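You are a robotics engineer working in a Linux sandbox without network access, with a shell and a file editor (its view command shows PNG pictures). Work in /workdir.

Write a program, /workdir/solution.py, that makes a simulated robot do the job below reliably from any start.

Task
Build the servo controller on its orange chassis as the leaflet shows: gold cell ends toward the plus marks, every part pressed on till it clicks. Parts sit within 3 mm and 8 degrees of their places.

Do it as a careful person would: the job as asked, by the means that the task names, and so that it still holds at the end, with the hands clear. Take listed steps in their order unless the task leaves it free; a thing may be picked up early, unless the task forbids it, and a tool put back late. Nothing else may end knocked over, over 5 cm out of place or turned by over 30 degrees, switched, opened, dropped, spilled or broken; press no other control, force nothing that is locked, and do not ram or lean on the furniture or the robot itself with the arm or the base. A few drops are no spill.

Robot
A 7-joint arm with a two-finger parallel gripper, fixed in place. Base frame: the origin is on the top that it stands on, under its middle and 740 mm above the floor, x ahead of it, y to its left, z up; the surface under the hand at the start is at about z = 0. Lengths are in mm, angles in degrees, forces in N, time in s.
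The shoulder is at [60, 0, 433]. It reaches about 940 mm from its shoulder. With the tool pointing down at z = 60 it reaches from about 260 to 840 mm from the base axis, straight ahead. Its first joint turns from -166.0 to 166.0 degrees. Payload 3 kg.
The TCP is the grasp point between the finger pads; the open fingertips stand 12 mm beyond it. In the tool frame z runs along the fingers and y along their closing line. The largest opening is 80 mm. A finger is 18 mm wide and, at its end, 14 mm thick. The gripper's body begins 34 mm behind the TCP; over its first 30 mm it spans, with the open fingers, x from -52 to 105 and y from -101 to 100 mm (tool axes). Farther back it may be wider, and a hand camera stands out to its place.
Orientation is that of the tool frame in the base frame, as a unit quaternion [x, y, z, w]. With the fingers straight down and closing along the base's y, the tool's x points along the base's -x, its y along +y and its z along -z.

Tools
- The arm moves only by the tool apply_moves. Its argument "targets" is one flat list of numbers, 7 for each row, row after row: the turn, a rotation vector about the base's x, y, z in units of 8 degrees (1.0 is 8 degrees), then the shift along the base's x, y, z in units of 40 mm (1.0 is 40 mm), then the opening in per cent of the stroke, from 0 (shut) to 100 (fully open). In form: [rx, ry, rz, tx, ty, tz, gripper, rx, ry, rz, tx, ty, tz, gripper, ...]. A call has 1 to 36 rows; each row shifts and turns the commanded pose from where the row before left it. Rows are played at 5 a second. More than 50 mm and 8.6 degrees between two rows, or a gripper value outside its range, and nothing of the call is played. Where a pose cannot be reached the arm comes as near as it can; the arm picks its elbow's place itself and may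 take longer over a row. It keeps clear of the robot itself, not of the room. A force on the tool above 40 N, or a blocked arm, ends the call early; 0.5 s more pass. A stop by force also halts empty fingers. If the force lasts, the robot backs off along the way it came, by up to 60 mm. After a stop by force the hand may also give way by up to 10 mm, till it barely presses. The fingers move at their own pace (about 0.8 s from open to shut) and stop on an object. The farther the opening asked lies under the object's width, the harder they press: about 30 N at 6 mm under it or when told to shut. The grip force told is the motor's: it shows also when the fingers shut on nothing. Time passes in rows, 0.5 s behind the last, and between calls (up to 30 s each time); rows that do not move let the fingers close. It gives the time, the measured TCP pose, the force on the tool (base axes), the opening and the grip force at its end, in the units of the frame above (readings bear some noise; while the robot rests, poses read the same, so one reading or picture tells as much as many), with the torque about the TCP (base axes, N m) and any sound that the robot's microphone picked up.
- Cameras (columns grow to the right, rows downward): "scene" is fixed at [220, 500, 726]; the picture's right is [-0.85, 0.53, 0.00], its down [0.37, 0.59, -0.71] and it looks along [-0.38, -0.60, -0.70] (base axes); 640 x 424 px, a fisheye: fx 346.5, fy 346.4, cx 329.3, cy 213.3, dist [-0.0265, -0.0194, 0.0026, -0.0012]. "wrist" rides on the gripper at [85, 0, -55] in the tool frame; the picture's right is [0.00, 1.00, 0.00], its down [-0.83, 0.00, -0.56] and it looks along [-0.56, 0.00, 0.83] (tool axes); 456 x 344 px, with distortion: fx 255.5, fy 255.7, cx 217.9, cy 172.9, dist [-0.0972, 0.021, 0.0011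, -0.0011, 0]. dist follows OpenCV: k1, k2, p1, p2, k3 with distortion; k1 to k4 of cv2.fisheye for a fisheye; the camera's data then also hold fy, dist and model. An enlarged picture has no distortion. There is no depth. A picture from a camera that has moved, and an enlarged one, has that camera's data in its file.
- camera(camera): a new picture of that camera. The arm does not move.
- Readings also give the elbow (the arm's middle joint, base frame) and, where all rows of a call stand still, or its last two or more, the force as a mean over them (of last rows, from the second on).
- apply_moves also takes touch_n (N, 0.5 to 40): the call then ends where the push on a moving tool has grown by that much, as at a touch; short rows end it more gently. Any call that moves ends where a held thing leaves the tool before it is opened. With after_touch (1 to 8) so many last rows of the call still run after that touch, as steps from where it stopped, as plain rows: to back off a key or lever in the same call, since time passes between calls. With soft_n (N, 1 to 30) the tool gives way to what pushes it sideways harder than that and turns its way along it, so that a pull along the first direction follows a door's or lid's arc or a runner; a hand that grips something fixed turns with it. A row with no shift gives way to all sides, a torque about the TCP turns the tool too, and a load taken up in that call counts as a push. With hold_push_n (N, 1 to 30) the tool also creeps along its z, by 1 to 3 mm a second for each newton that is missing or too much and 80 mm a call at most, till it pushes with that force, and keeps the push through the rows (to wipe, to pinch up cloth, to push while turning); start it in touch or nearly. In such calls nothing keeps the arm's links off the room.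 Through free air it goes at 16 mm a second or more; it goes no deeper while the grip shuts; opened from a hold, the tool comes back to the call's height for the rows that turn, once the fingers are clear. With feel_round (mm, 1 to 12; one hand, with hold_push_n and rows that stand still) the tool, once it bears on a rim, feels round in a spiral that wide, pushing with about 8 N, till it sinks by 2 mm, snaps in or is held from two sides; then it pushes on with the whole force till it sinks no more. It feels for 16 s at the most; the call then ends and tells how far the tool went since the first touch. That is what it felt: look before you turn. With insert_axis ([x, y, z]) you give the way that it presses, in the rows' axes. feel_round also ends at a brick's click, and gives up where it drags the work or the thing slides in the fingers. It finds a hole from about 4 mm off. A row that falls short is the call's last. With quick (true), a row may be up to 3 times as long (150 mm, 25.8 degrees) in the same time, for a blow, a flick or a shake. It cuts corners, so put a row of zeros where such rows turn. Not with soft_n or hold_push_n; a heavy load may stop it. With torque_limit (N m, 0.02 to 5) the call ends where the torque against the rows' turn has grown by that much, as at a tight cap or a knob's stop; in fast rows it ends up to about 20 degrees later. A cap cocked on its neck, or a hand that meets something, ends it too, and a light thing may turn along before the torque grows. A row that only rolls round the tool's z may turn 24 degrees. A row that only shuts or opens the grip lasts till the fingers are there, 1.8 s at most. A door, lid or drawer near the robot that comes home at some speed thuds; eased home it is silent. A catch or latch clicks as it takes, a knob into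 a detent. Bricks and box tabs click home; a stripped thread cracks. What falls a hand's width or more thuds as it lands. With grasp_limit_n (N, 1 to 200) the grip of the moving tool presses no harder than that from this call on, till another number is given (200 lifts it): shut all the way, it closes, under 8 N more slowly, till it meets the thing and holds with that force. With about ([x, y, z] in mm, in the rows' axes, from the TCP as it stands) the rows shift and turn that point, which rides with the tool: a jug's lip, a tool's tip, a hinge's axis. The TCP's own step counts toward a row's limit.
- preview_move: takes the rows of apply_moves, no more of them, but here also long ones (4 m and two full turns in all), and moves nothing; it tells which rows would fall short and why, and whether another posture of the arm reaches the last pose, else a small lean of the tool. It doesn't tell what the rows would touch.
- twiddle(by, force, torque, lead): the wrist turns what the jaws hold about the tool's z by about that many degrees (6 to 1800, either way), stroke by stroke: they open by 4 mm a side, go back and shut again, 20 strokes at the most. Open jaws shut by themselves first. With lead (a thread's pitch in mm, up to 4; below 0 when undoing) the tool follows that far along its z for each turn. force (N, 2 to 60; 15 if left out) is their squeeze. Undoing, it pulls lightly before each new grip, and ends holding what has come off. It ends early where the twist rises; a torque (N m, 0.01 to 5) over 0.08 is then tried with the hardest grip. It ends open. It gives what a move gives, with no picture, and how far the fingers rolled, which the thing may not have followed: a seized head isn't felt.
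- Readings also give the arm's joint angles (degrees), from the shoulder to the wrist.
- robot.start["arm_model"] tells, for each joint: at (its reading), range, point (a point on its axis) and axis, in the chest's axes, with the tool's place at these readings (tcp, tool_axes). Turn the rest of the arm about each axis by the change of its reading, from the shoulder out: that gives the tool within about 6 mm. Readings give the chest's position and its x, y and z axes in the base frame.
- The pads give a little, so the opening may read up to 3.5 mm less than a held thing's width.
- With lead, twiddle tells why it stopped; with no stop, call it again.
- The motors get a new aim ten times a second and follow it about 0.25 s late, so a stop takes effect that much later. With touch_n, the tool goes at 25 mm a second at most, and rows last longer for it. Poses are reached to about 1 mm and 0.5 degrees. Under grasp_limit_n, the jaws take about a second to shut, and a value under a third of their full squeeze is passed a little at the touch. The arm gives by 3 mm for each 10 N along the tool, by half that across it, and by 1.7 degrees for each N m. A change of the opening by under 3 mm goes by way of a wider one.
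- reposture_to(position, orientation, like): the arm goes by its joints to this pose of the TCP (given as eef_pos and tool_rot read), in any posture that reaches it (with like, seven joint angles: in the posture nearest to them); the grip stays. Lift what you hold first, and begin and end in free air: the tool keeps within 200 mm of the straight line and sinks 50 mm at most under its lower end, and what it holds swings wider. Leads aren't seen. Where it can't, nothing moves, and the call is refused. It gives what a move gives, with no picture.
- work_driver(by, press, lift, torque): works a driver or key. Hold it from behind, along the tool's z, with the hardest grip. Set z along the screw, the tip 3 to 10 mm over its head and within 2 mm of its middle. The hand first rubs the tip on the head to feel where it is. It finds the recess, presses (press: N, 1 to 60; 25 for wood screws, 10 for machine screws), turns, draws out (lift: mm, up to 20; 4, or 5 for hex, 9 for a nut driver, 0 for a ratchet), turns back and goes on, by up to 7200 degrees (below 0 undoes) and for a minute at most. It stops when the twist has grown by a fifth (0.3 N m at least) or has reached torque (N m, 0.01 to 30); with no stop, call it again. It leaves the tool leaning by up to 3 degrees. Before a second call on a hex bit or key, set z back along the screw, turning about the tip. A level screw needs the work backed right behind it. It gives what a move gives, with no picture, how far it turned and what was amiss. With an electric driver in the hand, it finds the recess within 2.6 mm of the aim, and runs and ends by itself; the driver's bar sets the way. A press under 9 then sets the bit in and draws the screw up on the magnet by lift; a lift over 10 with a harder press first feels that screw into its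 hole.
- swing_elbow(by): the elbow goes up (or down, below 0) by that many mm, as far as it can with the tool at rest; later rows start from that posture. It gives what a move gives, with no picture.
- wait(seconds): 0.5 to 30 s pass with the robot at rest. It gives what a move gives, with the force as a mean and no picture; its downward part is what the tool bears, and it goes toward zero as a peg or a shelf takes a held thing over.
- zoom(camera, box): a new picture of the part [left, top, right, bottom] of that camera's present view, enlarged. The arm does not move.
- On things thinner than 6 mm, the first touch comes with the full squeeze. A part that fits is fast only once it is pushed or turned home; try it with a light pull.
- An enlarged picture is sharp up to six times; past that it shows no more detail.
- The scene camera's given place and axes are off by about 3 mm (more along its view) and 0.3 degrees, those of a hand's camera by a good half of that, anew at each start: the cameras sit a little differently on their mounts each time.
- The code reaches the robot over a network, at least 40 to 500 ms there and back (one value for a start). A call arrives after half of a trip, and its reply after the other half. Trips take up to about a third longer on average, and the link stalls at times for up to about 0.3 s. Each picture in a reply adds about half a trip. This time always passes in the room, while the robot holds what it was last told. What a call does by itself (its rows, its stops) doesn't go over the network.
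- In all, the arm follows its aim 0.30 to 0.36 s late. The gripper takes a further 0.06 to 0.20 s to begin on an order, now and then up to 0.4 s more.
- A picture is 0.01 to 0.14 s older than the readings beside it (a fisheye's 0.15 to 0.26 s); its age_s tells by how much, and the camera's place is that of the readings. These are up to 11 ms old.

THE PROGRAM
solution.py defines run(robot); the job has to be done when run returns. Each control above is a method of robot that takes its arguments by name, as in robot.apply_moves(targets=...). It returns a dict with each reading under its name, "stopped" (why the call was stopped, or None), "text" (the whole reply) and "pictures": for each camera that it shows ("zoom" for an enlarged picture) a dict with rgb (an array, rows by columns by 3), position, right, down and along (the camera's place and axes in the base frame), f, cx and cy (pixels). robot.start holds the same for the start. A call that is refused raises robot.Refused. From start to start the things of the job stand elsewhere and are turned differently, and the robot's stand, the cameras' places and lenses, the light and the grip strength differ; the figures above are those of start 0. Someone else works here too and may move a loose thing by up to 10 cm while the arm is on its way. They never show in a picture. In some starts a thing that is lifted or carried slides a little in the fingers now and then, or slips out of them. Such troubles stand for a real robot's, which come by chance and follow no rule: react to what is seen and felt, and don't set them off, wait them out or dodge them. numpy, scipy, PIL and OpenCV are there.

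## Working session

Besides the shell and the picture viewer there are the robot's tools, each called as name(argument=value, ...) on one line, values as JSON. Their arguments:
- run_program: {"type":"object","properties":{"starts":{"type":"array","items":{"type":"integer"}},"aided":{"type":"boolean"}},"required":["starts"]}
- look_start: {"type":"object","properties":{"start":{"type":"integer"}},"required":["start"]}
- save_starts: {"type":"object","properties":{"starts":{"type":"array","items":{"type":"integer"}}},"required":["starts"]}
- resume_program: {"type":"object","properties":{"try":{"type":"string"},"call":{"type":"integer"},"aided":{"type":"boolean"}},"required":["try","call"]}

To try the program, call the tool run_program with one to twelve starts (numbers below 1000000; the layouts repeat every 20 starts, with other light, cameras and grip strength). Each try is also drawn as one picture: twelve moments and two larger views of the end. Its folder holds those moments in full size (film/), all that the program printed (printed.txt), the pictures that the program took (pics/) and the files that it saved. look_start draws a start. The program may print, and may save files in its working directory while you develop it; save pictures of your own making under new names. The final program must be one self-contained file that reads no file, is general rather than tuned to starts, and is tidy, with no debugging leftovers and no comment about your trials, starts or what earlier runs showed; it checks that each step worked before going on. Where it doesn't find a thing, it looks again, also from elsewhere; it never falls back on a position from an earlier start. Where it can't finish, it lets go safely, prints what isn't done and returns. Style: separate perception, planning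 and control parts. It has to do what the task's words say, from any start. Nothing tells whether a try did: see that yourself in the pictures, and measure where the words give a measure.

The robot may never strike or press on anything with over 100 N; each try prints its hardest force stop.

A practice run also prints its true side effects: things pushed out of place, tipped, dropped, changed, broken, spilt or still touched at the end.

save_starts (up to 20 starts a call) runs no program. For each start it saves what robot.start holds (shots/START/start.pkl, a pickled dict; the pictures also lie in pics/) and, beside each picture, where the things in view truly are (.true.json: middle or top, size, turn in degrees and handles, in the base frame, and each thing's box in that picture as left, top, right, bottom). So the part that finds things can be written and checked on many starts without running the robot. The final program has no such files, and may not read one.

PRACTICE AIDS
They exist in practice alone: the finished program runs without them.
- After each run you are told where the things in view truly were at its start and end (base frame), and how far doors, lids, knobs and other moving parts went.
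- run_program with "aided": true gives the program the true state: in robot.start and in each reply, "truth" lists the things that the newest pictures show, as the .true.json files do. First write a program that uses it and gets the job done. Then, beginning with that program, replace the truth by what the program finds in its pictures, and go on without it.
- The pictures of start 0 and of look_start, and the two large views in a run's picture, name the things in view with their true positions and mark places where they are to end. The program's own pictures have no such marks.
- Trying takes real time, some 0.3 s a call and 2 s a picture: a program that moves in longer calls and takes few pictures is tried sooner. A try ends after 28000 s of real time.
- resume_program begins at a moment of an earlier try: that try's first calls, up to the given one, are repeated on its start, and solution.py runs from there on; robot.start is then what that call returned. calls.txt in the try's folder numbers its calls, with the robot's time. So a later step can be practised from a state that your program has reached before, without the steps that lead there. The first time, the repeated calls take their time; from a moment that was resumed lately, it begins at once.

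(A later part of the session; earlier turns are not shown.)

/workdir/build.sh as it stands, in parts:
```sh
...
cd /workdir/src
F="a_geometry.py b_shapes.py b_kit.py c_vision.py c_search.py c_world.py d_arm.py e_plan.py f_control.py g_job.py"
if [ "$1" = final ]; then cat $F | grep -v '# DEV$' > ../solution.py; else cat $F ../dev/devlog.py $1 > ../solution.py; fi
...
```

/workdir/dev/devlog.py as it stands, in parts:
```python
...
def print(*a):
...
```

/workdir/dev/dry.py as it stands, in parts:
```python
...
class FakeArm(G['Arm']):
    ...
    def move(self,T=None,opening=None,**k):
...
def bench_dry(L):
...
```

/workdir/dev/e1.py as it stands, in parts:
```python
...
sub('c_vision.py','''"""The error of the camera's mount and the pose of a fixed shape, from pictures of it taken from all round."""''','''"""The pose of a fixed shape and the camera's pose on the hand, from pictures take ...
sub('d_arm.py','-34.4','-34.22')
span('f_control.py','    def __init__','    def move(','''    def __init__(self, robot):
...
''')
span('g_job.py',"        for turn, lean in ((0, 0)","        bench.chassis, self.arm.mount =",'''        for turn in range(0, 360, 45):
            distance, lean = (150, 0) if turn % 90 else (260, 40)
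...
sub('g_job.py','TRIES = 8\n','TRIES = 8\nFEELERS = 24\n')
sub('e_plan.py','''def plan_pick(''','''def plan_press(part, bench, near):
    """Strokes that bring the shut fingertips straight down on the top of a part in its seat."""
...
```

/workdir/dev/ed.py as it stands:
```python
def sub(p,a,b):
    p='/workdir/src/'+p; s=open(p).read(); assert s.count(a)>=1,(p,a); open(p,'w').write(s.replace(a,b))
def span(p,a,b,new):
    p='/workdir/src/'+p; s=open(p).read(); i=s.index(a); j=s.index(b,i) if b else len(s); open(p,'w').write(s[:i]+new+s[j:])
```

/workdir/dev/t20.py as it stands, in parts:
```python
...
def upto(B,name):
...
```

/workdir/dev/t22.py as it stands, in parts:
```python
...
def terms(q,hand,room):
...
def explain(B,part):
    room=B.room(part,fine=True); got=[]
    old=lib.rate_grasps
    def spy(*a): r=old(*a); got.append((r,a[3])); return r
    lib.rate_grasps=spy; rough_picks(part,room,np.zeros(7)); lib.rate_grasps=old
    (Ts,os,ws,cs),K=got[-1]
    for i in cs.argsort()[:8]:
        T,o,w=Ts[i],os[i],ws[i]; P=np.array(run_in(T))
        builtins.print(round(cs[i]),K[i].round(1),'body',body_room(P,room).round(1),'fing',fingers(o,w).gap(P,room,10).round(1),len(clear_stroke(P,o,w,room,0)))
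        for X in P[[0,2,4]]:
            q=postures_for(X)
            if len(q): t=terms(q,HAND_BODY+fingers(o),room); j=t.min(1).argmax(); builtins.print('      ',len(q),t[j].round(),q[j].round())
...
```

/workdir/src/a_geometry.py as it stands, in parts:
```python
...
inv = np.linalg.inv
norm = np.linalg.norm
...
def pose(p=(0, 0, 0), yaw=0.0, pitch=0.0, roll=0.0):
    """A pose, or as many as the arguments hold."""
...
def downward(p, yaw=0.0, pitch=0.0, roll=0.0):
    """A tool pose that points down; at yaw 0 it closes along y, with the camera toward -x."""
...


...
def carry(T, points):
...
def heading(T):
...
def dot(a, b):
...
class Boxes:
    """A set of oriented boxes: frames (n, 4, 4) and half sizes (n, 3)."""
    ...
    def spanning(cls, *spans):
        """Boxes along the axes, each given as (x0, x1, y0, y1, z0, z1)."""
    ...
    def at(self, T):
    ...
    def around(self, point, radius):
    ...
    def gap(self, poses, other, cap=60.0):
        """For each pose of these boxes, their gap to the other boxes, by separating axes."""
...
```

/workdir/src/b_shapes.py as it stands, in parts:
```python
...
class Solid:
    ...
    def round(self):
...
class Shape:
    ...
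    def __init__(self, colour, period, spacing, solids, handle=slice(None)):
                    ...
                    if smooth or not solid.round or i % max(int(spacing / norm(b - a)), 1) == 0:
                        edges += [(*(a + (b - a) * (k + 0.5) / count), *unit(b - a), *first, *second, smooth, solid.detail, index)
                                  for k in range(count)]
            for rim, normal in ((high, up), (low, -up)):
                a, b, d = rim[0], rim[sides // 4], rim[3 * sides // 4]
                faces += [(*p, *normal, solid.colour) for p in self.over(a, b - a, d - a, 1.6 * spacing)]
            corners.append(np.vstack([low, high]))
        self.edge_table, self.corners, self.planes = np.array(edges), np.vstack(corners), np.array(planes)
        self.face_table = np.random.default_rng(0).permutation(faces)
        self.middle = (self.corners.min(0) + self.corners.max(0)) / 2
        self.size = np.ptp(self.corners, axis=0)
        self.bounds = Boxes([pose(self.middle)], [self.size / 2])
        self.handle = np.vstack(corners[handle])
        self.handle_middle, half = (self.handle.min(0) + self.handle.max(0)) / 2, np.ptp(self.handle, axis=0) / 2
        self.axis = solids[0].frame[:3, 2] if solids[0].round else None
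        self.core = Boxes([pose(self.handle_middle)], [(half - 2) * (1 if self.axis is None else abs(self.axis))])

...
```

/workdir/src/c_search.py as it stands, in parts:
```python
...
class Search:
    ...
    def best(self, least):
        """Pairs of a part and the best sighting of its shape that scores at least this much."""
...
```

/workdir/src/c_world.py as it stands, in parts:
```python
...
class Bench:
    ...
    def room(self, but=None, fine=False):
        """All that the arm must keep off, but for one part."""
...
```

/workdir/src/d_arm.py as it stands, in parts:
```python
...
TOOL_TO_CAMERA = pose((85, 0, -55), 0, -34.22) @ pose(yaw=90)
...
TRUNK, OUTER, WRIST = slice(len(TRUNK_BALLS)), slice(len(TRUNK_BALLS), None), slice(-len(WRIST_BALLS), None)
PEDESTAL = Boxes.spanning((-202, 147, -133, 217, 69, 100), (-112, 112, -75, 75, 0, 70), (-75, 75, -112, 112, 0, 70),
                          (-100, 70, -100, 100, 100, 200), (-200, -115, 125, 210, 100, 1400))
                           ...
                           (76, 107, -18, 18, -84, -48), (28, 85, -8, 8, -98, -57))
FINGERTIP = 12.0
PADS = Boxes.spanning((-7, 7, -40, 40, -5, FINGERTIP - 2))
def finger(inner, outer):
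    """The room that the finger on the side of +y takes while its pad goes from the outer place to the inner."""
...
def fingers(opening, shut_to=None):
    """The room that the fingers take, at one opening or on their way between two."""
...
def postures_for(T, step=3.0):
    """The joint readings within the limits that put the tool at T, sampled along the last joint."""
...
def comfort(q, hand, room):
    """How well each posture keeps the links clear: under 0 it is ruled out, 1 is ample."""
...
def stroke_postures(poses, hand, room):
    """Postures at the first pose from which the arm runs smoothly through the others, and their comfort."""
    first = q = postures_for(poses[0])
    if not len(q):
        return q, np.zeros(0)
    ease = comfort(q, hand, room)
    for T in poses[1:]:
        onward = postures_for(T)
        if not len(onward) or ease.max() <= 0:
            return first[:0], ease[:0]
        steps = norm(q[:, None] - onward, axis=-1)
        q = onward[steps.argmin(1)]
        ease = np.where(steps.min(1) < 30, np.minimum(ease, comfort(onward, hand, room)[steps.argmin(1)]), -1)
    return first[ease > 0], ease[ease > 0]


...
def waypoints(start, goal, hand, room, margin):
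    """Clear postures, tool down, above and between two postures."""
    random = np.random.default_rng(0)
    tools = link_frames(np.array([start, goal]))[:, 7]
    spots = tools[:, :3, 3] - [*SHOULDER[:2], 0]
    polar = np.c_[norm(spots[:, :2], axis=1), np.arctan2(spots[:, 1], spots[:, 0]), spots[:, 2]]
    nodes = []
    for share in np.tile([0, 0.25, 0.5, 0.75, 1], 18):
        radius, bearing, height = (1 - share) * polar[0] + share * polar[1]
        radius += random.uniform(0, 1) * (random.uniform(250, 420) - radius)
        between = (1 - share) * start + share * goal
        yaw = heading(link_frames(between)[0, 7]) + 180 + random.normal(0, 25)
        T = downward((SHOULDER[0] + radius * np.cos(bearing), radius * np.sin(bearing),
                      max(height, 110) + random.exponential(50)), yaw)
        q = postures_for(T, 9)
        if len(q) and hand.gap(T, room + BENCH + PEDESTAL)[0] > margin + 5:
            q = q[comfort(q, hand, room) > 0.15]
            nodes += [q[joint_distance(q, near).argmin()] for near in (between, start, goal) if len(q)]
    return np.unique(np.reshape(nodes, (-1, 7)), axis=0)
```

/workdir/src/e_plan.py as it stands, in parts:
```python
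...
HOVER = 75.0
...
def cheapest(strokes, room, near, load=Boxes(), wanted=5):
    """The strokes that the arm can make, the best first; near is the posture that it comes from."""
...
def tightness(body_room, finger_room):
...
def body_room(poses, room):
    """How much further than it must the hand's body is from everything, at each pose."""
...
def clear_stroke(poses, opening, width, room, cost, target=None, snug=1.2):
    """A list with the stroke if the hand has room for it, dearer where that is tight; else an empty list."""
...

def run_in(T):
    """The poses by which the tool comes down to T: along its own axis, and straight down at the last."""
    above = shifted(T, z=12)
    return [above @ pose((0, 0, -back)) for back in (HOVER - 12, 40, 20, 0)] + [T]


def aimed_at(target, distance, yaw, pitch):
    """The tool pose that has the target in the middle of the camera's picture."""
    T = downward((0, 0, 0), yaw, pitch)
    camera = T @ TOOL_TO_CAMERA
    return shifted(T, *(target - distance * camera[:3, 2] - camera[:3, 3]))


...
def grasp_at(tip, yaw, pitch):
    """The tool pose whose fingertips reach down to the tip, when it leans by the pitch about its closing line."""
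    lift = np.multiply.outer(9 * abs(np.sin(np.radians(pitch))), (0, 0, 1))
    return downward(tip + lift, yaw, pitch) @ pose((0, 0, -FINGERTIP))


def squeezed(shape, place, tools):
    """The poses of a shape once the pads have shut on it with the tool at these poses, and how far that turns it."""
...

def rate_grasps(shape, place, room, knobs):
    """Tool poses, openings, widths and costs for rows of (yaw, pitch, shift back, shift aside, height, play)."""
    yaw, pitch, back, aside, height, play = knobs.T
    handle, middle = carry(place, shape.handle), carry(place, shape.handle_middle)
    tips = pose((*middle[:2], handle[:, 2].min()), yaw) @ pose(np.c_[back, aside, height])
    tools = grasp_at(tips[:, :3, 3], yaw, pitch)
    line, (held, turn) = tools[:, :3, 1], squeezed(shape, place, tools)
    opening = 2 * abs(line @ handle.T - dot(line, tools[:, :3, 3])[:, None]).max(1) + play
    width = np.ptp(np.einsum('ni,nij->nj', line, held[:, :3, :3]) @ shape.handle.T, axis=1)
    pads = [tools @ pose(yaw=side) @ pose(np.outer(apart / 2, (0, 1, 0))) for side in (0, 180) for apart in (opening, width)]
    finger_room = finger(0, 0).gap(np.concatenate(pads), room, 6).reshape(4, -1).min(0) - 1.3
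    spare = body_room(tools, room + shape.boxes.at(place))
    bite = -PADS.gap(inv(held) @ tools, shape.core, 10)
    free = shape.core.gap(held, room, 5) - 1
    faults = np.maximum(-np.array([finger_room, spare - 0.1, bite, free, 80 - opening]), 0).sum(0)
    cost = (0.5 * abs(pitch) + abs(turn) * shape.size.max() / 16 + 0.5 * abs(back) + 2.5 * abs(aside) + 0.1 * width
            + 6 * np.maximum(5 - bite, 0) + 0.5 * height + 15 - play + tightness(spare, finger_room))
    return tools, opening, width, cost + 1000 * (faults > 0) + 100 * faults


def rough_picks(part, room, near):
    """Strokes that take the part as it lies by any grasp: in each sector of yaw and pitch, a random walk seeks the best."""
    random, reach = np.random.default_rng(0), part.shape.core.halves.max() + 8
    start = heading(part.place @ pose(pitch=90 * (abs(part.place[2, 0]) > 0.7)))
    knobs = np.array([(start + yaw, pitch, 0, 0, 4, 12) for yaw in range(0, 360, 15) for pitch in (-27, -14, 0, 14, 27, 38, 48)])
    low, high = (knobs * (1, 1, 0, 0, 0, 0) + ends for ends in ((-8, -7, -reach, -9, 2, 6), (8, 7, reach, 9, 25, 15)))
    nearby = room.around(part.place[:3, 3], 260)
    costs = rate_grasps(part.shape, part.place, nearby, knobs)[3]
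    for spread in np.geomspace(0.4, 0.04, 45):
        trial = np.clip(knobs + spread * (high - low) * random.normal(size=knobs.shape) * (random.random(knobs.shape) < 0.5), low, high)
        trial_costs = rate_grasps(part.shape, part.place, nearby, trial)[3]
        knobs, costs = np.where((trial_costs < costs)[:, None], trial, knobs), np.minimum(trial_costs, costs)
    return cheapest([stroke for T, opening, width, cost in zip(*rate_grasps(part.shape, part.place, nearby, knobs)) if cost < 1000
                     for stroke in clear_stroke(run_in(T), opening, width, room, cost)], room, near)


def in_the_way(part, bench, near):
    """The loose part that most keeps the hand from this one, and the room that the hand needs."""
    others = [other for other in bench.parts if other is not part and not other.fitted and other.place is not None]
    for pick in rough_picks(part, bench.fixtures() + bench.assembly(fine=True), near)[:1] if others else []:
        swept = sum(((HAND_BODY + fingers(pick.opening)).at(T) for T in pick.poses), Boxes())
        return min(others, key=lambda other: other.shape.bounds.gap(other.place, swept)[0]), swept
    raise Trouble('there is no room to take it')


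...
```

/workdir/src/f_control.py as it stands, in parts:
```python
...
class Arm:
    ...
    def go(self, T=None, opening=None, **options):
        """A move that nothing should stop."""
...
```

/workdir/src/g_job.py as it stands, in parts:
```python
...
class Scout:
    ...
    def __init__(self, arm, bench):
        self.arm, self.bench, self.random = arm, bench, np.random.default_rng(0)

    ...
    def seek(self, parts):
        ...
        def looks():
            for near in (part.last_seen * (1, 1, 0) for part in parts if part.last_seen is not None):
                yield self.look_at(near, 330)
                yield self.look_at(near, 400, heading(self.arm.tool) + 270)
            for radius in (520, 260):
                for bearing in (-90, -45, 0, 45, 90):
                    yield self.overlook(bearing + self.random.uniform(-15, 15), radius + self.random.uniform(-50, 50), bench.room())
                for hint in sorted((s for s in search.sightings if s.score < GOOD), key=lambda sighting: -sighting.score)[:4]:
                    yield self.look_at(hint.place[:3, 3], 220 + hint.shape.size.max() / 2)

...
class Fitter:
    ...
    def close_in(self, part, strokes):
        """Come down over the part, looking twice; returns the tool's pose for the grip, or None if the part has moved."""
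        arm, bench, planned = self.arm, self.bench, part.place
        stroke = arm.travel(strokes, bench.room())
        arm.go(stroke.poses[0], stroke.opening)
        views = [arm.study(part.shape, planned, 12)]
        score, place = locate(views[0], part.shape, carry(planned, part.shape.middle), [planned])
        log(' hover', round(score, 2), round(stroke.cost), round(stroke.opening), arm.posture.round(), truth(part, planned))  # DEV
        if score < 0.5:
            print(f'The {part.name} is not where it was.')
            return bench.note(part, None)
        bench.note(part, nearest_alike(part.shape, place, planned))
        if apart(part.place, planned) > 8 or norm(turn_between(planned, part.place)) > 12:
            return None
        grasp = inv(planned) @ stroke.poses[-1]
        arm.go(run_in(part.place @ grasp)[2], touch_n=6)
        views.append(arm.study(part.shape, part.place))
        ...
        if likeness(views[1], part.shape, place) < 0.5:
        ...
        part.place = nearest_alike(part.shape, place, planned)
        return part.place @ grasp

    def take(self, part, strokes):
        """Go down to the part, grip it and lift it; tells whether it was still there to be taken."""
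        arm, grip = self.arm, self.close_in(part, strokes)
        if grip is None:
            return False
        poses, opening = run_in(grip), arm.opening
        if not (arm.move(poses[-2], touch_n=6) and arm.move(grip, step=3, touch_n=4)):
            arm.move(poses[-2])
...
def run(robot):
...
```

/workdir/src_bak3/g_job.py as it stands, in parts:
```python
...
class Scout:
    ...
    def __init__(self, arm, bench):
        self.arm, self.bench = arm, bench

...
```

```bash
cd /workdir; sed 's/np.float64//g' runs/032_start33/log.txt | cut -c1-220
```

```text
[109] [[  68.  488.    0.]
 [ 548. -256.    0.]
 [  44.  512.    0.]
 [ 116.  464.    0.]
 [ 140.  440.    0.]
 [ 164.  440.    0.]
 [  44.  560.    0.]
 [ 572. -232.    0.]
 [  20.  464.    0.]
 [  20.  488.    0.]]
[109] 0 touch z 12.116451811692539 model 12.0 [ 0.1 -1.7  3.6] lean 0.3031391895172401
[109] -34 touch z 15.016451811692539 model 20.0 [0.  0.2 2.1] lean 33.85638150875153
[109] -40 touch z 23.316451811692538 model 32.0 [-0.2 -1.1  2.2] lean 39.71208727242849
[109] -47 touch z 35.41645181169254 model 45.5 [-0.9  0.1  2.8] lean 46.527640172803466
[109] -55 touch z 49.21645181169254 model 60.1 [-0.6  0.5  2.2] lean 54.57356916746503
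[109] 48 touch z 14.71645181169254 model 14.7 [-0.6 -0.3  3.5] lean 47.8715189674598
[109] 54 touch z 15.31645181169254 model 17.0 [-0.4 -0.5  2.8] lean 53.89969228813704
[109] 60 touch z 22.21645181169254 model 23.9 [-0.5 -0.8  2.2] lean 59.7460431479126
[109] 66 touch z 29.01645181169254 model 30.5 [-0.5 -0.6  3. ] lean 65.72939647999027
```

```bash
cd /workdir/dev; export OMP_NUM_THREADS=1; export PYTHONPATH=.:$PYTHONPATH; cat > /tmp/e.py <<'EOF'
from ed import *
span('d_arm.py','PEDESTAL = ','FINGERTIP = ','''PEDESTAL = (Boxes.spanning((-202, 147, -133, 217, 69, 100), (-112, 112, -75, 75, 0, 70), (-75, 75, -112, 112, 0, 70),
                           (-100, 70, -100, 100, 100, 200), (-200, -115, 125, 210, 100, 1400))
            + Boxes(pose((60, 0, 150), (-60, -30, 0, 30, 60)), [(92, 25, 50)] * 5))
BENCH = Boxes.spanning((-2000, 2000, -2000, 2000, -100, 0))
HAND_BODY = (Boxes.spanning((-23, 23, -102, 102, -62, -34), (-31, 31, -102, 102, -112, -62), (-53, -28, -18, 18, -82, -45),
                            (28, 85, -8, 8, -98, -57)) + Boxes.spanning((-19, 19, -12.5, 12.5, -24, 0)).at(TOOL_TO_CAMERA))
''')
sub('d_arm.py','''        ease = np.where(steps.min(1) < 30, np.minimum(ease, comfort(onward, hand, room)[steps.argmin(1)]), -1)''','''        ease = np.where(steps.min(1) < 30, np.minimum(ease, comfort(onward, Boxes(), room)[steps.argmin(1)]), -1)''')
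sub('e_plan.py','(-27, -14, 0, 14, 27, 38, 48)','(-29, -14, 0, 14, 27, 38, 48)')
EOF
python /tmp/e.py; timeout 500 python t20.py
```

```text
1 disp [  2.16 241.72   0.04] 164.9188602541927 [-319.93  -95.83    0.  ]
  t 0.7262046337127686
  cost 68 yaw -103 lean 33 camup True open 42 turn 2 [-0.  0.] tip [ 0.   -0.74 10.89] bite [6.] [ 58.  30.  30. 150. -13.  37.  25.]
  cost 86 yaw -99 lean 32 camup True open 43 turn 6 [ 0.11 -0.02] tip [ 0.   -8.42  8.43] bite [5.64] [ 68.  28.  23. 150.  -8.  36.  19.]
  cost 87 yaw -98 lean 31 camup True open 40 turn 7 [-0.06  0.01] tip [-0.   -4.36 11.76] bite [4.8] [ 59.  29.  30. 151. -17.  36.  25.]
11 main [ 412.78 -173.76    0.3 ] 58.89197286011216 [ 81.2  144.71   0.  ]
  t 1.3028678894042969
  cost 107 yaw -121 lean 12 camup True open 69 turn 0 [ 0.19 -0.11] tip [26.74  0.    5.81] bite [0.65] [ 12.  30. -24. 150.   5.   7. -74.]
  cost 124 yaw 58 lean 8 camup True open 78 turn -1 [-3.63  2.25] tip [38.32  0.    4.96] bite [1.01] [ 25.  34. -36. 144.  84.  27.  34.]
  cost 124 yaw -119 lean 2 camup True open 72 turn 2 [-0.82  0.45] tip [33.53  0.    2.29] bite [2.87] [-11.  27.  -5. 151.  22.   2. -98.]
15 relay [168.53  11.26  -0.01] 24.53917648334523 [-161.16 -101.54    0.  ]
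  t 1.0847792625427246
16 fuse [209.01 182.45  -0.21] 15.10525229992005 [-132.36  -60.88    0.  ]
  t 1.216395378112793
  cost 113 yaw -112 lean 43 camup True open 30 turn -37 [ 0. -0.] tip [-0.    7.81  8.81] bite [3.81] [ 70.  33. -10. 141.  -1.  50.  -8.]
  cost 119 yaw -114 lean 42 camup True open 29 turn -39 [ 0.09 -0.04] tip [-0.    7.82  7.99] bite [3.97] [ 69.  32. -10. 142.   0.  48.  -8.]
18 second [192.39  -0.84   4.38] -141.40603382353493 [164.26 -83.81   4.  ]
  t 1.5991618633270264
7 disp [162.1   90.55  -0.2 ] 43.03245470996634 [-199.62  -91.06    0.  ]
  t 1.1271867752075195
  cost 154 yaw 170 lean 35 camup True open 54 turn 37 [0.15 0.88] tip [ -0.   -10.62   7.15] bite [5.43] [ 59.  28. -28. 163.  61.  40. -23.]
  cost 155 yaw 171 lean 34 camup True open 54 turn 38 [-0.01 -0.09] tip [ -0.   -11.84   7.03] bite [4.9] [ 69.  30. -35. 163.  66.  43. -26.]
  cost 161 yaw 165 lean 33 camup True open 53 turn 32 [0.05 0.18] tip [  0.   -13.37   8.31] bite [3.06] [ 69.  30. -36. 164.  70.  44. -26.]
0 hood [ 369.4  -402.07    0.13] 153.29864141969455 [351.8   99.72   0.  ]
  t 0.5477273464202881
  cost 19 yaw 153 lean 1 camup False open 27 turn 0 [0. 0.] tip [ 0.   -5.   42.02] bite [12.] [ -1.  41. -45. 130.  58.  33. -65.]
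  cost 23 yaw -27 lean 1 camup False open 28 turn 0 [0.02 0.04] tip [ 0.27 -5.   42.52] bite [11.52] [ 20.  68. -68. 127.  84.  60. 106.]
  cost 24 yaw -27 lean 11 camup True open 29 turn 0 [0. 0.] tip [-0.19 -5.   43.67] bite [11.66] [ -1.  38. -44. 134.  81.  27.  94.]
0 knob [ 131.56 -353.4     0.13] 1.9195070193024772 [ 303.51 -138.2     0.  ]
  t 0.6344883441925049
  cost 21 yaw 77 lean 1 camup True open 33 turn -0 [0. 0.] tip [ 0.   -0.    2.13] bite [6.97] [-29.  33. -34. 149.  80.  19. -35.]
  cost 21 yaw -61 lean 1 camup False open 33 turn 0 [0. 0.] tip [0.   0.   2.11] bite [6.97] [-25.  35. -37. 148.  82.  20. 103.]
  cost 22 yaw -135 lean 1 camup False open 33 turn 0 [0. 0.] tip [-0.  0.  2.] bite [7.] [  -1.   52.  -56.  148.   95.   41. -185.]
```

```bash
cd /workdir/dev; export OMP_NUM_THREADS=1; export PYTHONPATH=.:$PYTHONPATH; sed -i 's/cs.argsort()\[:8\]/cs.argsort()[:4]/' t22.py; timeout 500 python t22.py
```

```text
94 [187.4 -27.1  -8.7   1.    9.1   7.2] body [14.  14.   5.2 -3.9  0.6] fing [10.  10.  10.  10.   8.4] 0
       41 [ 6. 87. 24. 57.] [  21.   41.  -19.  145. -155.  -25.  -29.]
       73 [ 8. 60.  7. 37.] [  28.   49.  -30.  150. -123.  -24.  -65.]
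       86 [14. 49.  9. 28.] [ -6.  53.  22. 149. 120. -18.  67.]
114 [178.  -26.3 -10.5  -4.9   9.8  15. ] body [14.  14.   7.3 -1.6  2.8] fing [10.  10.  10.   7.3  7. ] 0
       42 [ 7. 87. 23. 58.] [  14.   40.  -16.  146. -154.  -25.  -26.]
       75 [10. 60.  6. 38.] [-18.  48.  29. 150. 127. -21.  64.]
       88 [11. 49.  9. 29.] [ -4.  52.  13. 143. 152. -14.  37.]
1225 [355.9  53.3  -0.6   0.7  15.   13.1] body [14.  14.  12.7 -0.2 -0.9] fing [10.  10.  10.  10.   7.5] 0
       38 [ 25. 139.  48.  44.] [ 84.  73. -56. 148.  67.  91. -47.]
       36 [18. 99. 13. 31.] [-51.  46.  31. 154. -42.  52.  34.]
       36 [17. 91. -4.  9.] [ 19.  43.  -9. 155.  28.  39. -17.]
1225 [165.  -29.8  -5.2  -9.   11.7  11.9] body [14.  14.   5.8 -3.8 -0.7] fing [10. 10. 10. 10. 10.] 0
       48 [ 4. 90. 23. 62.] [-25.  43.  23. 144. 158. -27.  34.]
       70 [ 7. 62.  4. 41.] [-20.  49.  19. 143. 156. -21.  37.]
       79 [10. 50.  5. 31.] [-17.  54.  17. 141. 153. -17.  40.]
136 [203.2 -21.   -5.1  -0.6   6.   15. ] body [14.  14.   5.7 -0.9  0.3] fing [10.  10.  10.   8.8  1.6] 0
       54 [12. 85. 24. 53.] [  31.   37.  -27.  150. -150.  -20.  -47.]
       84 [19. 61. 11. 37.] [ 10.  42.  12. 151. 135. -13.  43.]
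       119 [17. 51. 15. 30.] [  17.   48.  -15.  146. -146.   -8.  -53.]
1170 [193.8  -6.9 -15.4   8.4   3.1   9.7] body [10.   7.3  5.   4.5  5.9] fing [10.  10.  10.   5.9 -5.5] 0
       60 [12. 52.  6. 24.] [ 14.  26.   1. 161. 148.  -1.  34.]
       73 [ 5. 38.  5. 15.] [ 16.  36.  -4. 156. 157.   5.  22.]
       81 [14. 31.  9. 12.] [ 50.  46. -18. 159. 136.  22.  64.]
1270 [166.1 -13.4  -2.8  -0.8   4.   15. ] body [10.   4.8  0.3 -2.   0.7] fing [10.  10.  10.   6.9  1.5] 0
       72 [ 9. 61.  7. 31.] [-12.  30.  16. 156. 153.  -9.  43.]
       75 [17. 42.  2. 18.] [  0.  37.   8. 155. 143.  -0.  58.]
       106 [18. 33.  5. 14.] [  6.  44.   4. 152. 145.   5.  58.]
1287 [166.6 -13.9  -2.6   0.    2.9   8.3] body [10.8  5.5  0.8 -1.5  1.1] fing [10.  10.  10.   5.8  0.9] 0
       73 [ 8. 62.  8. 32.] [-18.  28.  30. 164. 114.  -9.  91.]
       74 [17. 43.  3. 19.] [  1.  37.   9. 156. 138.  -0.  64.]
       104 [17. 34.  6. 15.] [ 16.  43.   0. 155. 132.   9.  76.]
```

```bash
cd /workdir/dev; export OMP_NUM_THREADS=1; export PYTHONPATH=.:$PYTHONPATH; cat > /tmp/e.py <<'EOF'
from ed import *
sub('a_geometry.py','''CUBE = ''','''UP = np.array([0.0, 0.0, 1.0])
CUBE = ''')
sub('e_plan.py','''    lift = np.multiply.outer(9 * abs(np.sin(np.radians(pitch))), (0, 0, 1))
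    return downward(tip + lift, yaw, pitch) @ pose((0, 0, -FINGERTIP))''','''    return downward(tip + np.multiply.outer(9 * abs(np.sin(np.radians(pitch))), UP), yaw, pitch) @ pose(-FINGERTIP * UP)''')
span('e_plan.py','def run_in','def aimed_at','''def run_in(T, plumb=1.0):
    """The poses by which the tool comes down to T: along its own axis, and at the last plumb, in this share."""
    above = pose(np.multiply.outer(12 * plumb, UP)) @ T @ pose(np.multiply.outer(12 * (plumb - 1), UP))
    return np.array([above @ pose(-back * UP) for back in (HOVER - 12, 40, 20, 0)] + [T])


''')
span('e_plan.py','def rate_grasps','def in_the_way','''def rate_grasps(shape, place, room, knobs):
    """Runs, openings, widths and costs for rows of (yaw, pitch, shift back, shift aside, height, play, plumb)."""
    yaw, pitch, back, aside, height, play, plumb = knobs.T
    handle, middle = carry(place, shape.handle), carry(place, shape.handle_middle)
    tips = pose((*middle[:2], handle[:, 2].min()), yaw) @ pose(np.c_[back, aside, height])
    runs = run_in(grasp_at(tips[:, :3, 3], yaw, pitch), plumb)
    tools, line, (held, turn) = runs[-1], runs[-1, :, :3, 1], squeezed(shape, place, runs[-1])
    opening = 2 * abs(line @ handle.T - dot(line, tools[:, :3, 3])[:, None]).max(1) + play
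    width = np.ptp(np.einsum('ni,nij->nj', line, held[:, :3, :3]) @ shape.handle.T, axis=1)
    pads = [T @ pose(yaw=side) @ pose(np.outer(span / 2, (0, 1, 0))) for side in (0, 180)
            for T, span in ((runs[-2], opening), (tools, opening), (tools, (opening + width) / 2), (tools, width))]
    finger_room = finger(0, 0).gap(pads, room, 6).reshape(8, -1).min(0) - 1.3
    spare = body_room(runs[-3:], room + shape.boxes.at(place)).reshape(3, -1).min(0) - 0.1
    free = shape.core.gap(runs[-3:] @ inv(tools) @ held, room, 5).reshape(3, -1).min(0) - 1.5
    bite = -PADS.gap(inv(held) @ tools, shape.core, 10)
    faults = np.maximum(-np.array([finger_room, spare, free, bite, 80 - opening]), 0).sum(0)
    cost = (0.5 * abs(pitch) + abs(turn) * shape.size.max() / 16 + 0.5 * abs(back) + 2.5 * abs(aside) + 0.1 * width + 0.5 * height
            + 6 * np.maximum(5 - bite, 0) + 15 - play + 5 * (1 - plumb) + tightness(spare, finger_room))
    return runs.swapaxes(0, 1), opening, width, cost + 1000 * (faults > 0) + 100 * faults


def rough_picks(part, room, near):
    """Strokes that take the part as it lies by any grasp: in each sector of yaw and pitch, a random walk seeks the best."""
    shape, reach, nearby = part.shape, part.shape.core.halves.max() + 8, room.around(part.place[:3, 3], 260)
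    start = heading(part.place @ pose(pitch=90 * (abs(part.place[2, 0]) > 0.7)))
    knobs = np.array([(start + yaw, pitch, 0, 0, 4, 12, 1) for yaw in range(0, 360, 15) for pitch in (-29, -14, 0, 14, 27, 38, 48)])
    low, high = (knobs * (1, 1, 0, 0, 0, 0, 0) + ends for ends in ((-8, -7, -reach, -9, 2, 6, 0), (8, 7, reach, 9, 25, 15, 1)))
    costs = rate_grasps(shape, part.place, nearby, knobs)[3]
    for spread in np.geomspace(0.4, 0.04, 60):
        steps = CHANCE.normal(size=knobs.shape) * (CHANCE.random(knobs.shape) < 0.5)
        trial = np.clip(knobs + spread * (high - low) * steps, low, high)
        trial_costs = rate_grasps(shape, part.place, nearby, trial)[3]
        knobs, costs = np.where((trial_costs < costs)[:, None], trial, knobs), np.minimum(trial_costs, costs)
    return cheapest([stroke for poses, opening, width, cost in zip(*rate_grasps(shape, part.place, nearby, knobs)) if cost < 1000
                     for stroke in clear_stroke(poses, opening, width, room, cost)], room, near)


''')
sub('a_geometry.py','''CUBE = ''','''CHANCE = np.random.default_rng(0)
CUBE = ''')
sub('d_arm.py','''    random = np.random.default_rng(0)
''','')
sub('d_arm.py','random.uniform','CHANCE.uniform'); sub('d_arm.py','random.normal','CHANCE.normal'); sub('d_arm.py','random.exponential','CHANCE.exponential')
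sub('g_job.py','self.arm, self.bench, self.random = arm, bench, np.random.default_rng(0)','self.arm, self.bench = arm, bench')
sub('g_job.py','self.random.uniform','CHANCE.uniform')
sub('b_shapes.py','np.random.default_rng(0).permutation','CHANCE.permutation')
sub('g_job.py',"returns the tool's pose for the grip, or None if the part has moved.","returns the tool's poses down to the grip, or None if the part has moved.")
sub('g_job.py','''        grasp = inv(planned) @ stroke.poses[-1]
        arm.go(run_in(part.place @ grasp)[2], touch_n=6)''','''        run = inv(planned) @ stroke.poses
        arm.go(part.place @ run[2], touch_n=6)''')
sub('g_job.py','return part.place @ grasp','return part.place @ run')
sub('g_job.py','''        arm, grip = self.arm, self.close_in(part, strokes)
        if grip is None:
            return False
        poses, opening = run_in(grip), arm.opening
        if not (arm.move(poses[-2], touch_n=6) and arm.move(grip, step=3, touch_n=4)):''','''        arm, poses = self.arm, self.close_in(part, strokes)
        if poses is None:
            return False
        opening = arm.opening
        if not (arm.move(poses[-2], touch_n=6) and arm.move(poses[-1], step=3, touch_n=4)):''')
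EOF
python /tmp/e.py; sed -i 's/T,o,w=Ts\[i\],os\[i\],ws\[i\]; P=np.array(run_in(T))/P,o,w=Ts[i],os[i],ws[i]/' t22.py; timeout 500 python t20.py
```

```text
1 disp [  2.16 241.72   0.04] 164.9188602541927 [-319.93  -95.83    0.  ]
  t 2.0936741828918457
  cost 74 yaw -105 lean 33 camup True open 39 turn 0 [-0.08  0.02] tip [ 0.   -1.71 11.53] bite [5.27] [ 58.  30.  30. 151. -12.  36.  25.]
  cost 94 yaw -98 lean 34 camup True open 38 turn 7 [-0.28  0.04] tip [-0.   -2.26 11.69] bite [5.27] [ 83.  26.  12. 149.   3.  38.  10.]
  cost 107 yaw -108 lean 45 camup True open 37 turn -3 [ 0.11 -0.04] tip [ 0.    0.04 13.3 ] bite [4.96] [ 78.  33.  11. 140.   8.  51.  10.]
11 main [ 412.78 -173.76    0.3 ] 58.89197286011216 [ 81.2  144.71   0.  ]
  t 4.782069206237793
  cost 95 yaw 59 lean 25 camup False open 73 turn 0 [ 1.18 -0.71] tip [10.11 -0.    6.24] bite [1.88] [ 40.  42. -41. 145.  21.  17. 103.]
  cost 104 yaw -121 lean 6 camup True open 79 turn -0 [-4.81  2.93] tip [15.97 -0.    2.86] bite [2.82] [ -4.  27. -13. 152.  12.   3. -86.]
  cost 104 yaw 59 lean 14 camup False open 74 turn -0 [-3.7   2.25] tip [ 0.   -0.    4.21] bite [2.57] [ 26.  35. -32. 149.  37.   9.  82.]
15 relay [168.53  11.26  -0.01] 24.53917648334523 [-161.16 -101.54    0.  ]
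  t 4.4078028202056885
16 fuse [209.01 182.45  -0.21] 15.10525229992005 [-132.36  -60.88    0.  ]
  t 3.8153092861175537
  cost 111 yaw -106 lean 39 camup True open 32 turn -31 [-0.09  0.03] tip [0.   6.82 7.68] bite [5.25] [ 70.  30.  -9. 145.  -5.  44.  -8.]
  cost 112 yaw -103 lean 50 camup True open 32 turn -28 [-0.  0.] tip [-0.    5.7   8.85] bite [4.97] [ 73.  37.  -9. 136.  -6.  56.  -8.]
  cost 119 yaw -97 lean 51 camup True open 33 turn -22 [-1.34  0.17] tip [0.   5.28 8.97] bite [5.11] [ 69.  38.  -4. 135. -13.  58.  -5.]
18 second [192.39  -0.84   4.38] -141.40603382353493 [164.26 -83.81   4.  ]
  t 5.075242519378662
7 disp [162.1   90.55  -0.2 ] 43.03245470996634 [-199.62  -91.06    0.  ]
  t 3.603163957595825
  cost 149 yaw -166 lean 37 camup True open 55 turn -29 [-0.45  1.77] tip [10.31  0.    7.42] bite [4.24] [ 57.  26. -19. 161.  39.  36. -17.]
  cost 152 yaw 170 lean 37 camup True open 54 turn 37 [0.19 1.1 ] tip [ 0.   -0.45 10.63] bite [6.72] [ 72.  32. -38. 162.  66.  49. -26.]
  cost 155 yaw 166 lean 34 camup True open 55 turn 33 [0.48 1.97] tip [ -0.   -11.52   7.48] bite [4.7] [ 70.  31. -37. 163.  70.  45. -26.]
0 hood [ 369.4  -402.07    0.13] 153.29864141969455 [351.8   99.72   0.  ]
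  t 1.2413935661315918
  cost 21 yaw 153 lean 7 camup True open 29 turn 0 [0.08 0.16] tip [-0.   -5.   43.18] bite [11.69] [ -3.  41. -44. 126.  44.  38. -53.]
  cost 21 yaw 153 lean 1 camup False open 27 turn 0 [0. 0.] tip [-0.   -5.   44.59] bite [9.41] [ -4.  38. -42. 130.  53.  31. -62.]
  cost 23 yaw -27 lean 1 camup True open 28 turn 0 [0. 0.] tip [ 1.32 -5.   42.96] bite [11.06] [ 18.  63. -65. 128.  81.  55. 106.]
0 knob [ 131.56 -353.4     0.13] 1.9195070193024772 [ 303.51 -138.2     0.  ]
  t 1.4393818378448486
  cost 20 yaw 54 lean 1 camup True open 33 turn -0 [0. 0.] tip [-0.   -0.    2.09] bite [6.98] [  0.  55. -58. 148.  95.  45. -14.]
  cost 21 yaw 28 lean 1 camup False open 33 turn 0 [0. 0.] tip [-0. -0.  2.] bite [7.] [-32.  32. -30. 149.  81.  16.  13.]
  cost 23 yaw 160 lean 1 camup False open 33 turn -0 [0. 0.] tip [ 0.26 -0.11  2.16] bite [6.76] [ -44.   29.  -19.  150.   75.   10. -116.]
```

```bash
cd /workdir/dev; export OMP_NUM_THREADS=1; export PYTHONPATH=.:$PYTHONPATH; timeout 500 python t22.py
```

```text
135 [167.5 -29.8  -7.6  -6.8  10.   15.    0.6] body [14.  14.  10.3  0.6  0.3] fing [10.  10.  10.  10.   7.5] 1
       51 [ 4. 94. 28. 66.] [   3.   42.  -11.  143. -158.  -28.  -17.]
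       68 [ 9. 66.  9. 45.] [-22.  50.  23. 144. 146. -23.  46.]
       79 [10. 52.  8. 33.] [-25.  56.  28. 146. 124. -22.  70.]
1137 [181.5 -24.8 -11.2  -5.1   4.8  12.5   0.4] body [14.  14.   8.3  2.   0.6] fing [10.  10.  10.   9.8  4.6] 1
       48 [ 9. 85. 23. 56.] [-10.  40.  20. 146. 153. -23.  34.]
       82 [14. 59. 10. 37.] [  16.   46.  -20.  149. -132.  -18.  -53.]
       99 [20. 46. 10. 26.] [   7.   51.  -12.  146. -138.  -12.  -47.]
1172 [174.5 -33.1  -0.1   6.8   2.    7.4   0.5] body [14.  14.   9.  -0.5 -0.5] fing [10.  10.  10.   8.5  3. ] 0
       43 [ 9. 11. 29. 27.] [-115.   87.   57.  163.  -94.   97. -125.]
       58 [10. 19. 10. 29.] [ -70.   48.   34.  162.  -80.   43. -125.]
       69 [10. 52.  9. 32.] [   5.   57.  -12.  139. -149.  -21.  -32.]
1254 [196.5 -28.6  -9.9   0.8  10.    8.4   0.7] body [14.  14.   8.1 -1.5 -1. ] fing [10. 10. 10. 10. 10.] 0
       49 [ 5. 93. 29. 62.] [  28.   42.  -20.  143. -158.  -27.  -29.]
       66 [10. 65. 10. 42.] [  25.   48.  -19.  144. -150.  -21.  -38.]
       80 [13. 52. 10. 31.] [  8.  53.  10. 142. 149. -17.  31.]
131 [203.3 -21.   -4.2   1.3   5.2  15.    0.7] body [14.  13.5  6.9  0.3  0.3] fing [10.  10.  10.   7.8  2.1] 1
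       53 [12. 86. 25. 54.] [  31.   37.  -26.  149. -150.  -20.  -47.]
       84 [14. 62. 13. 38.] [ -1.  42.  24. 158. 104. -18.  76.]
       119 [22. 50. 15. 30.] [ 18.  47.   7. 151. 126.  -6.  55.]
133 [204.5 -22.1  -5.1   2.7   4.8  14.1   0.5] body [14.  14.   8.2  1.3  0.8] fing [10.  10.  10.   7.3  1.4] 1
       53 [10. 91. 29. 58.] [  6.  36.  12. 148. 151. -21.  22.]
       85 [17. 66. 16. 42.] [  26.   44.  -23.  148. -140.  -15.  -59.]
       121 [23. 54. 17. 33.] [ 15.  48.   9. 150. 124.  -9.  55.]
253 [170.5 -24.8   6.7   5.1   5.1   8.9   0.6] body [14.   6.2  0.9  2.4  1.3] fing [10.  10.  10.   7.5  4.4] 1
       46 [ 8. 90. 27. 59.] [-22.  39.  21. 146. 153. -24.  34.]
       78 [14. 63. 12. 41.] [   2.   45.  -15.  146. -145.  -18.  -38.]
       91 [18. 50. 12. 31.] [-15.  51.  19. 147. 131. -13.  61.]
1261 [167.6 -18.4   0.5  -2.3   2.    9.7   1. ] body [14.  11.6  5.4  1.5  4.1] fing [10.  10.  10.   6.2  2.1] 1
       54 [16. 74. 16. 44.] [   2.   34.  -16.  153. -146.  -16.  -35.]
       93 [16. 52.  7. 29.] [  -9.   39.  -12.  157. -120.   -6.  -68.]
       107 [11. 42. 10. 23.] [ -5.  47.   9. 147. 152.  -4.  43.]
```

```bash
cd /workdir/dev; export OMP_NUM_THREADS=1; export PYTHONPATH=.:$PYTHONPATH; cat > /tmp/t.py <<'EOF'
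from t22 import *
def chain(P,o,room):
    q=postures_for(P[0]); t=terms(q,HAND_BODY+fingers(o),room); ok=t.min(1)>0; builtins.print(' first ok',ok.sum())
    for q0 in q[ok][::3]:
        out=[]; c=q0
        for T in P[1:]:
            n=postures_for(T); j=norm(n-c,axis=1).argmin(); out.append((round(norm(n[j]-c)),terms(n[j:j+1],Boxes(),room)[0].round().tolist())); c=n[j]
        builtins.print('  ',q0.round(),out,c.round())
for L,name in ((15,'relay'),(18,'second')):
    B,d=bench_dry(L); part=upto(B,name); room=B.room(part,fine=True); got=[]
    old=lib.rate_grasps
    def spy(*a): r=old(*a); got.append((r,a[3])); return r
    lib.rate_grasps=spy; rough_picks(part,room,np.zeros(7)); lib.rate_grasps=old
    (Ts,os,ws,cs),K=got[-1]; i=cs.argmin(); builtins.print(K[i],cs[i]); chain(Ts[i],os[i],room)
EOF
python /tmp/t.py
```

```text
[167.54 -29.76  -7.6   -6.76   9.99  15.     0.6 ] 135.3460686113388
 first ok 30
   [  35.   21.  -21.  170.   50.   27. -206.] [(27, [2.0, 59.0, 48.0, 55.0]), (17, [2.0, 50.0, 48.0, 40.0]), (13, [2.0, 41.0, 48.0, 22.0]), (6, [2.0, 39.0, 48.0, 13.0])] [  -4.   41.   13.  167.   46.    2. -206.]
   [  17.   19.   -8.  171.   37.   22. -197.] [(15, [3.0, 57.0, 48.0, 55.0]), (13, [2.0, 50.0, 48.0, 40.0]), (13, [2.0, 41.0, 48.0, 22.0]), (6, [2.0, 39.0, 48.0, 13.0])] [  -4.   41.   13.  167.   46.    2. -206.]
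   [ -36.   21.   21.  172.  -26.   19. -155.] [(16, [1.0, 42.0, 48.0, 52.0]), (12, [2.0, 26.0, 48.0, 33.0]), (11, [3.0, 15.0, 48.0, 15.0]), (5, [4.0, 12.0, 48.0, 6.0])] [ -13.   41.   -0.  168.  -32.    1. -149.]
   [ -47.   24.   27.  171.  -39.   22. -146.] [(18, [3.0, 27.0, 48.0, 55.0]), (15, [5.0, 12.0, 48.0, 35.0]), (14, [7.0, -3.0, 48.0, 14.0]), (7, [9.0, -6.0, 48.0, 2.0])] [ -25.   42.    2.  164.  -64.    7. -125.]
   [ -61.   28.   36.  170.  -52.   28. -137.] [(17, [5.0, 17.0, 48.0, 54.0]), (14, [7.0, 10.0, 48.0, 33.0]), (13, [9.0, -2.0, 48.0, 12.0]), (6, [11.0, -3.0, 48.0, -0.0])] [ -42.   45.   12.  162.  -79.   18. -116.]
   [  10.   43.  -20.  144. -147.  -29.  -29.] [(7, [5.0, 78.0, 48.0, 55.0]), (6, [8.0, 66.0, 48.0, 45.0]), (6, [11.0, 55.0, 48.0, 36.0]), (3, [13.0, 52.0, 48.0, 33.0])] [   2.   54.  -12.  143. -140.  -19.  -38.]
   [   5.   42.  -13.  143. -155.  -28.  -20.] [(6, [7.0, 78.0, 48.0, 55.0]), (5, [7.0, 66.0, 48.0, 45.0]), (5, [7.0, 55.0, 48.0, 36.0]), (3, [7.0, 52.0, 48.0, 33.0])] [  -3.   54.   -6.  140. -156.  -17.  -20.]
   [-20.  43.  19. 142. 162. -27.  28.] [(6, [0.0, 78.0, 48.0, 55.0]), (5, [0.0, 66.0, 48.0, 45.0]), (5, [0.0, 55.0, 48.0, 36.0]), (3, [0.0, 52.0, 48.0, 33.0])] [-13.  54.  12. 140. 162. -17.  28.]
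   [-25.  44.  25. 143. 154. -28.  37.] [(7, [7.0, 78.0, 48.0, 55.0]), (6, [10.0, 66.0, 48.0, 45.0]), (6, [11.0, 55.0, 48.0, 36.0]), (3, [11.0, 52.0, 48.0, 33.0])] [-15.  54.  17. 141. 152. -18.  40.]
   [-30.  46.  31. 144. 146. -30.  46.] [(7, [5.0, 78.0, 48.0, 55.0]), (7, [8.0, 66.0, 48.0, 45.0]), (7, [11.0, 55.0, 48.0, 36.0]), (4, [13.0, 52.0, 48.0, 33.0])] [-19.  55.  22. 143. 138. -19.  55.]
[203.26 -21.    -4.17   1.27   5.16  15.     0.66] 131.38988944884227
 first ok 39
   [ -27.   19.   15.  172.  -68.   18. -146.] [(24, [5.0, 7.0, 48.0, 45.0]), (25, [7.0, 3.0, 48.0, 28.0]), (13, [10.0, -1.0, 48.0, 10.0]), (10, [12.0, 2.0, 48.0, 0.0])] [ -47.   44.   22.  161. -104.   33. -122.]
   [  49.   44.  -48.  156. -117.  -28.  -83.] [(14, [9.0, 52.0, 48.0, 45.0]), (16, [15.0, 49.0, 48.0, 38.0]), (21, [17.0, 52.0, 48.0, 31.0]), (9, [18.0, 50.0, 48.0, 30.0])] [  11.   45.  -18.  154. -112.   -3.  -95.]
   [  43.   41.  -42.  154. -126.  -24.  -74.] [(13, [12.0, 72.0, 48.0, 45.0]), (13, [18.0, 62.0, 48.0, 38.0]), (13, [20.0, 52.0, 48.0, 31.0]), (6, [21.0, 50.0, 48.0, 30.0])] [  14.   46.  -18.  152. -122.   -6.  -83.]
   [  39.   39.  -36.  152. -134.  -22.  -65.] [(11, [14.0, 72.0, 48.0, 45.0]), (10, [18.0, 62.0, 48.0, 38.0]), (10, [22.0, 52.0, 48.0, 31.0]), (5, [23.0, 50.0, 48.0, 30.0])] [  16.   47.  -18.  149. -132.   -7.  -71.]
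   [  35.   38.  -31.  151. -142.  -21.  -56.] [(10, [15.0, 72.0, 48.0, 45.0]), (9, [19.0, 62.0, 48.0, 38.0]), (8, [22.0, 52.0, 48.0, 31.0]), (4, [24.0, 50.0, 48.0, 30.0])] [  16.   48.  -16.  148. -139.   -8.  -62.]
   [  31.   37.  -26.  149. -150.  -20.  -47.] [(9, [15.0, 72.0, 48.0, 45.0]), (7, [14.0, 62.0, 48.0, 38.0]), (7, [14.0, 52.0, 48.0, 31.0]), (4, [14.0, 50.0, 48.0, 30.0])] [  16.   48.  -14.  146. -149.   -8.  -50.]
   [  27.   37.  -21.  148. -158.  -19.  -38.] [(8, [4.0, 72.0, 48.0, 45.0]), (6, [4.0, 62.0, 48.0, 38.0]), (6, [4.0, 52.0, 48.0, 31.0]), (3, [4.0, 50.0, 48.0, 30.0])] [  16.   49.  -12.  144. -159.   -8.  -38.]
   [  9.  35.   7. 148. 159. -19.  13.] [(7, [3.0, 72.0, 48.0, 45.0]), (5, [3.0, 62.0, 48.0, 38.0]), (5, [2.0, 52.0, 48.0, 31.0]), (3, [2.0, 50.0, 48.0, 30.0])] [ 16.  49.   0. 144. 160.  -8.  13.]
   [  6.  35.  12. 149. 152. -19.  22.] [(8, [13.0, 72.0, 48.0, 45.0]), (7, [13.0, 62.0, 48.0, 38.0]), (6, [12.0, 52.0, 48.0, 31.0]), (3, [12.0, 50.0, 48.0, 30.0])] [ 16.  48.   3. 145. 150.  -8.  25.]
   [  2.  35.  17. 150. 144. -20.  31.] [(9, [15.0, 72.0, 48.0, 45.0]), (8, [19.0, 62.0, 48.0, 38.0]), (7, [20.0, 52.0, 48.0, 31.0]), (4, [19.0, 50.0, 48.0, 30.0])] [ 16.  48.   5. 147. 143.  -8.  34.]
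   [ -3.  36.  23. 152. 136. -22.  40.] [(11, [14.0, 72.0, 48.0, 45.0]), (9, [18.0, 62.0, 48.0, 38.0]), (9, [22.0, 52.0, 48.0, 31.0]), (4, [24.0, 50.0, 48.0, 30.0])] [ 17.  48.   6. 149. 133.  -7.  46.]
   [ -8.  37.  29. 154. 128. -24.  49.] [(13, [13.0, 72.0, 48.0, 45.0]), (12, [18.0, 62.0, 48.0, 38.0]), (12, [20.0, 52.0, 48.0, 31.0]), (5, [21.0, 50.0, 48.0, 30.0])] [ 18.  47.   7. 151. 124.  -6.  58.]
   [-15.  39.  36. 155. 119. -27.  58.] [(14, [10.0, 72.0, 48.0, 45.0]), (16, [16.0, 62.0, 48.0, 38.0]), (19, [17.0, 52.0, 48.0, 31.0]), (8, [19.0, 50.0, 48.0, 30.0])] [ 21.  46.   6. 154. 114.  -4.  70.]
```

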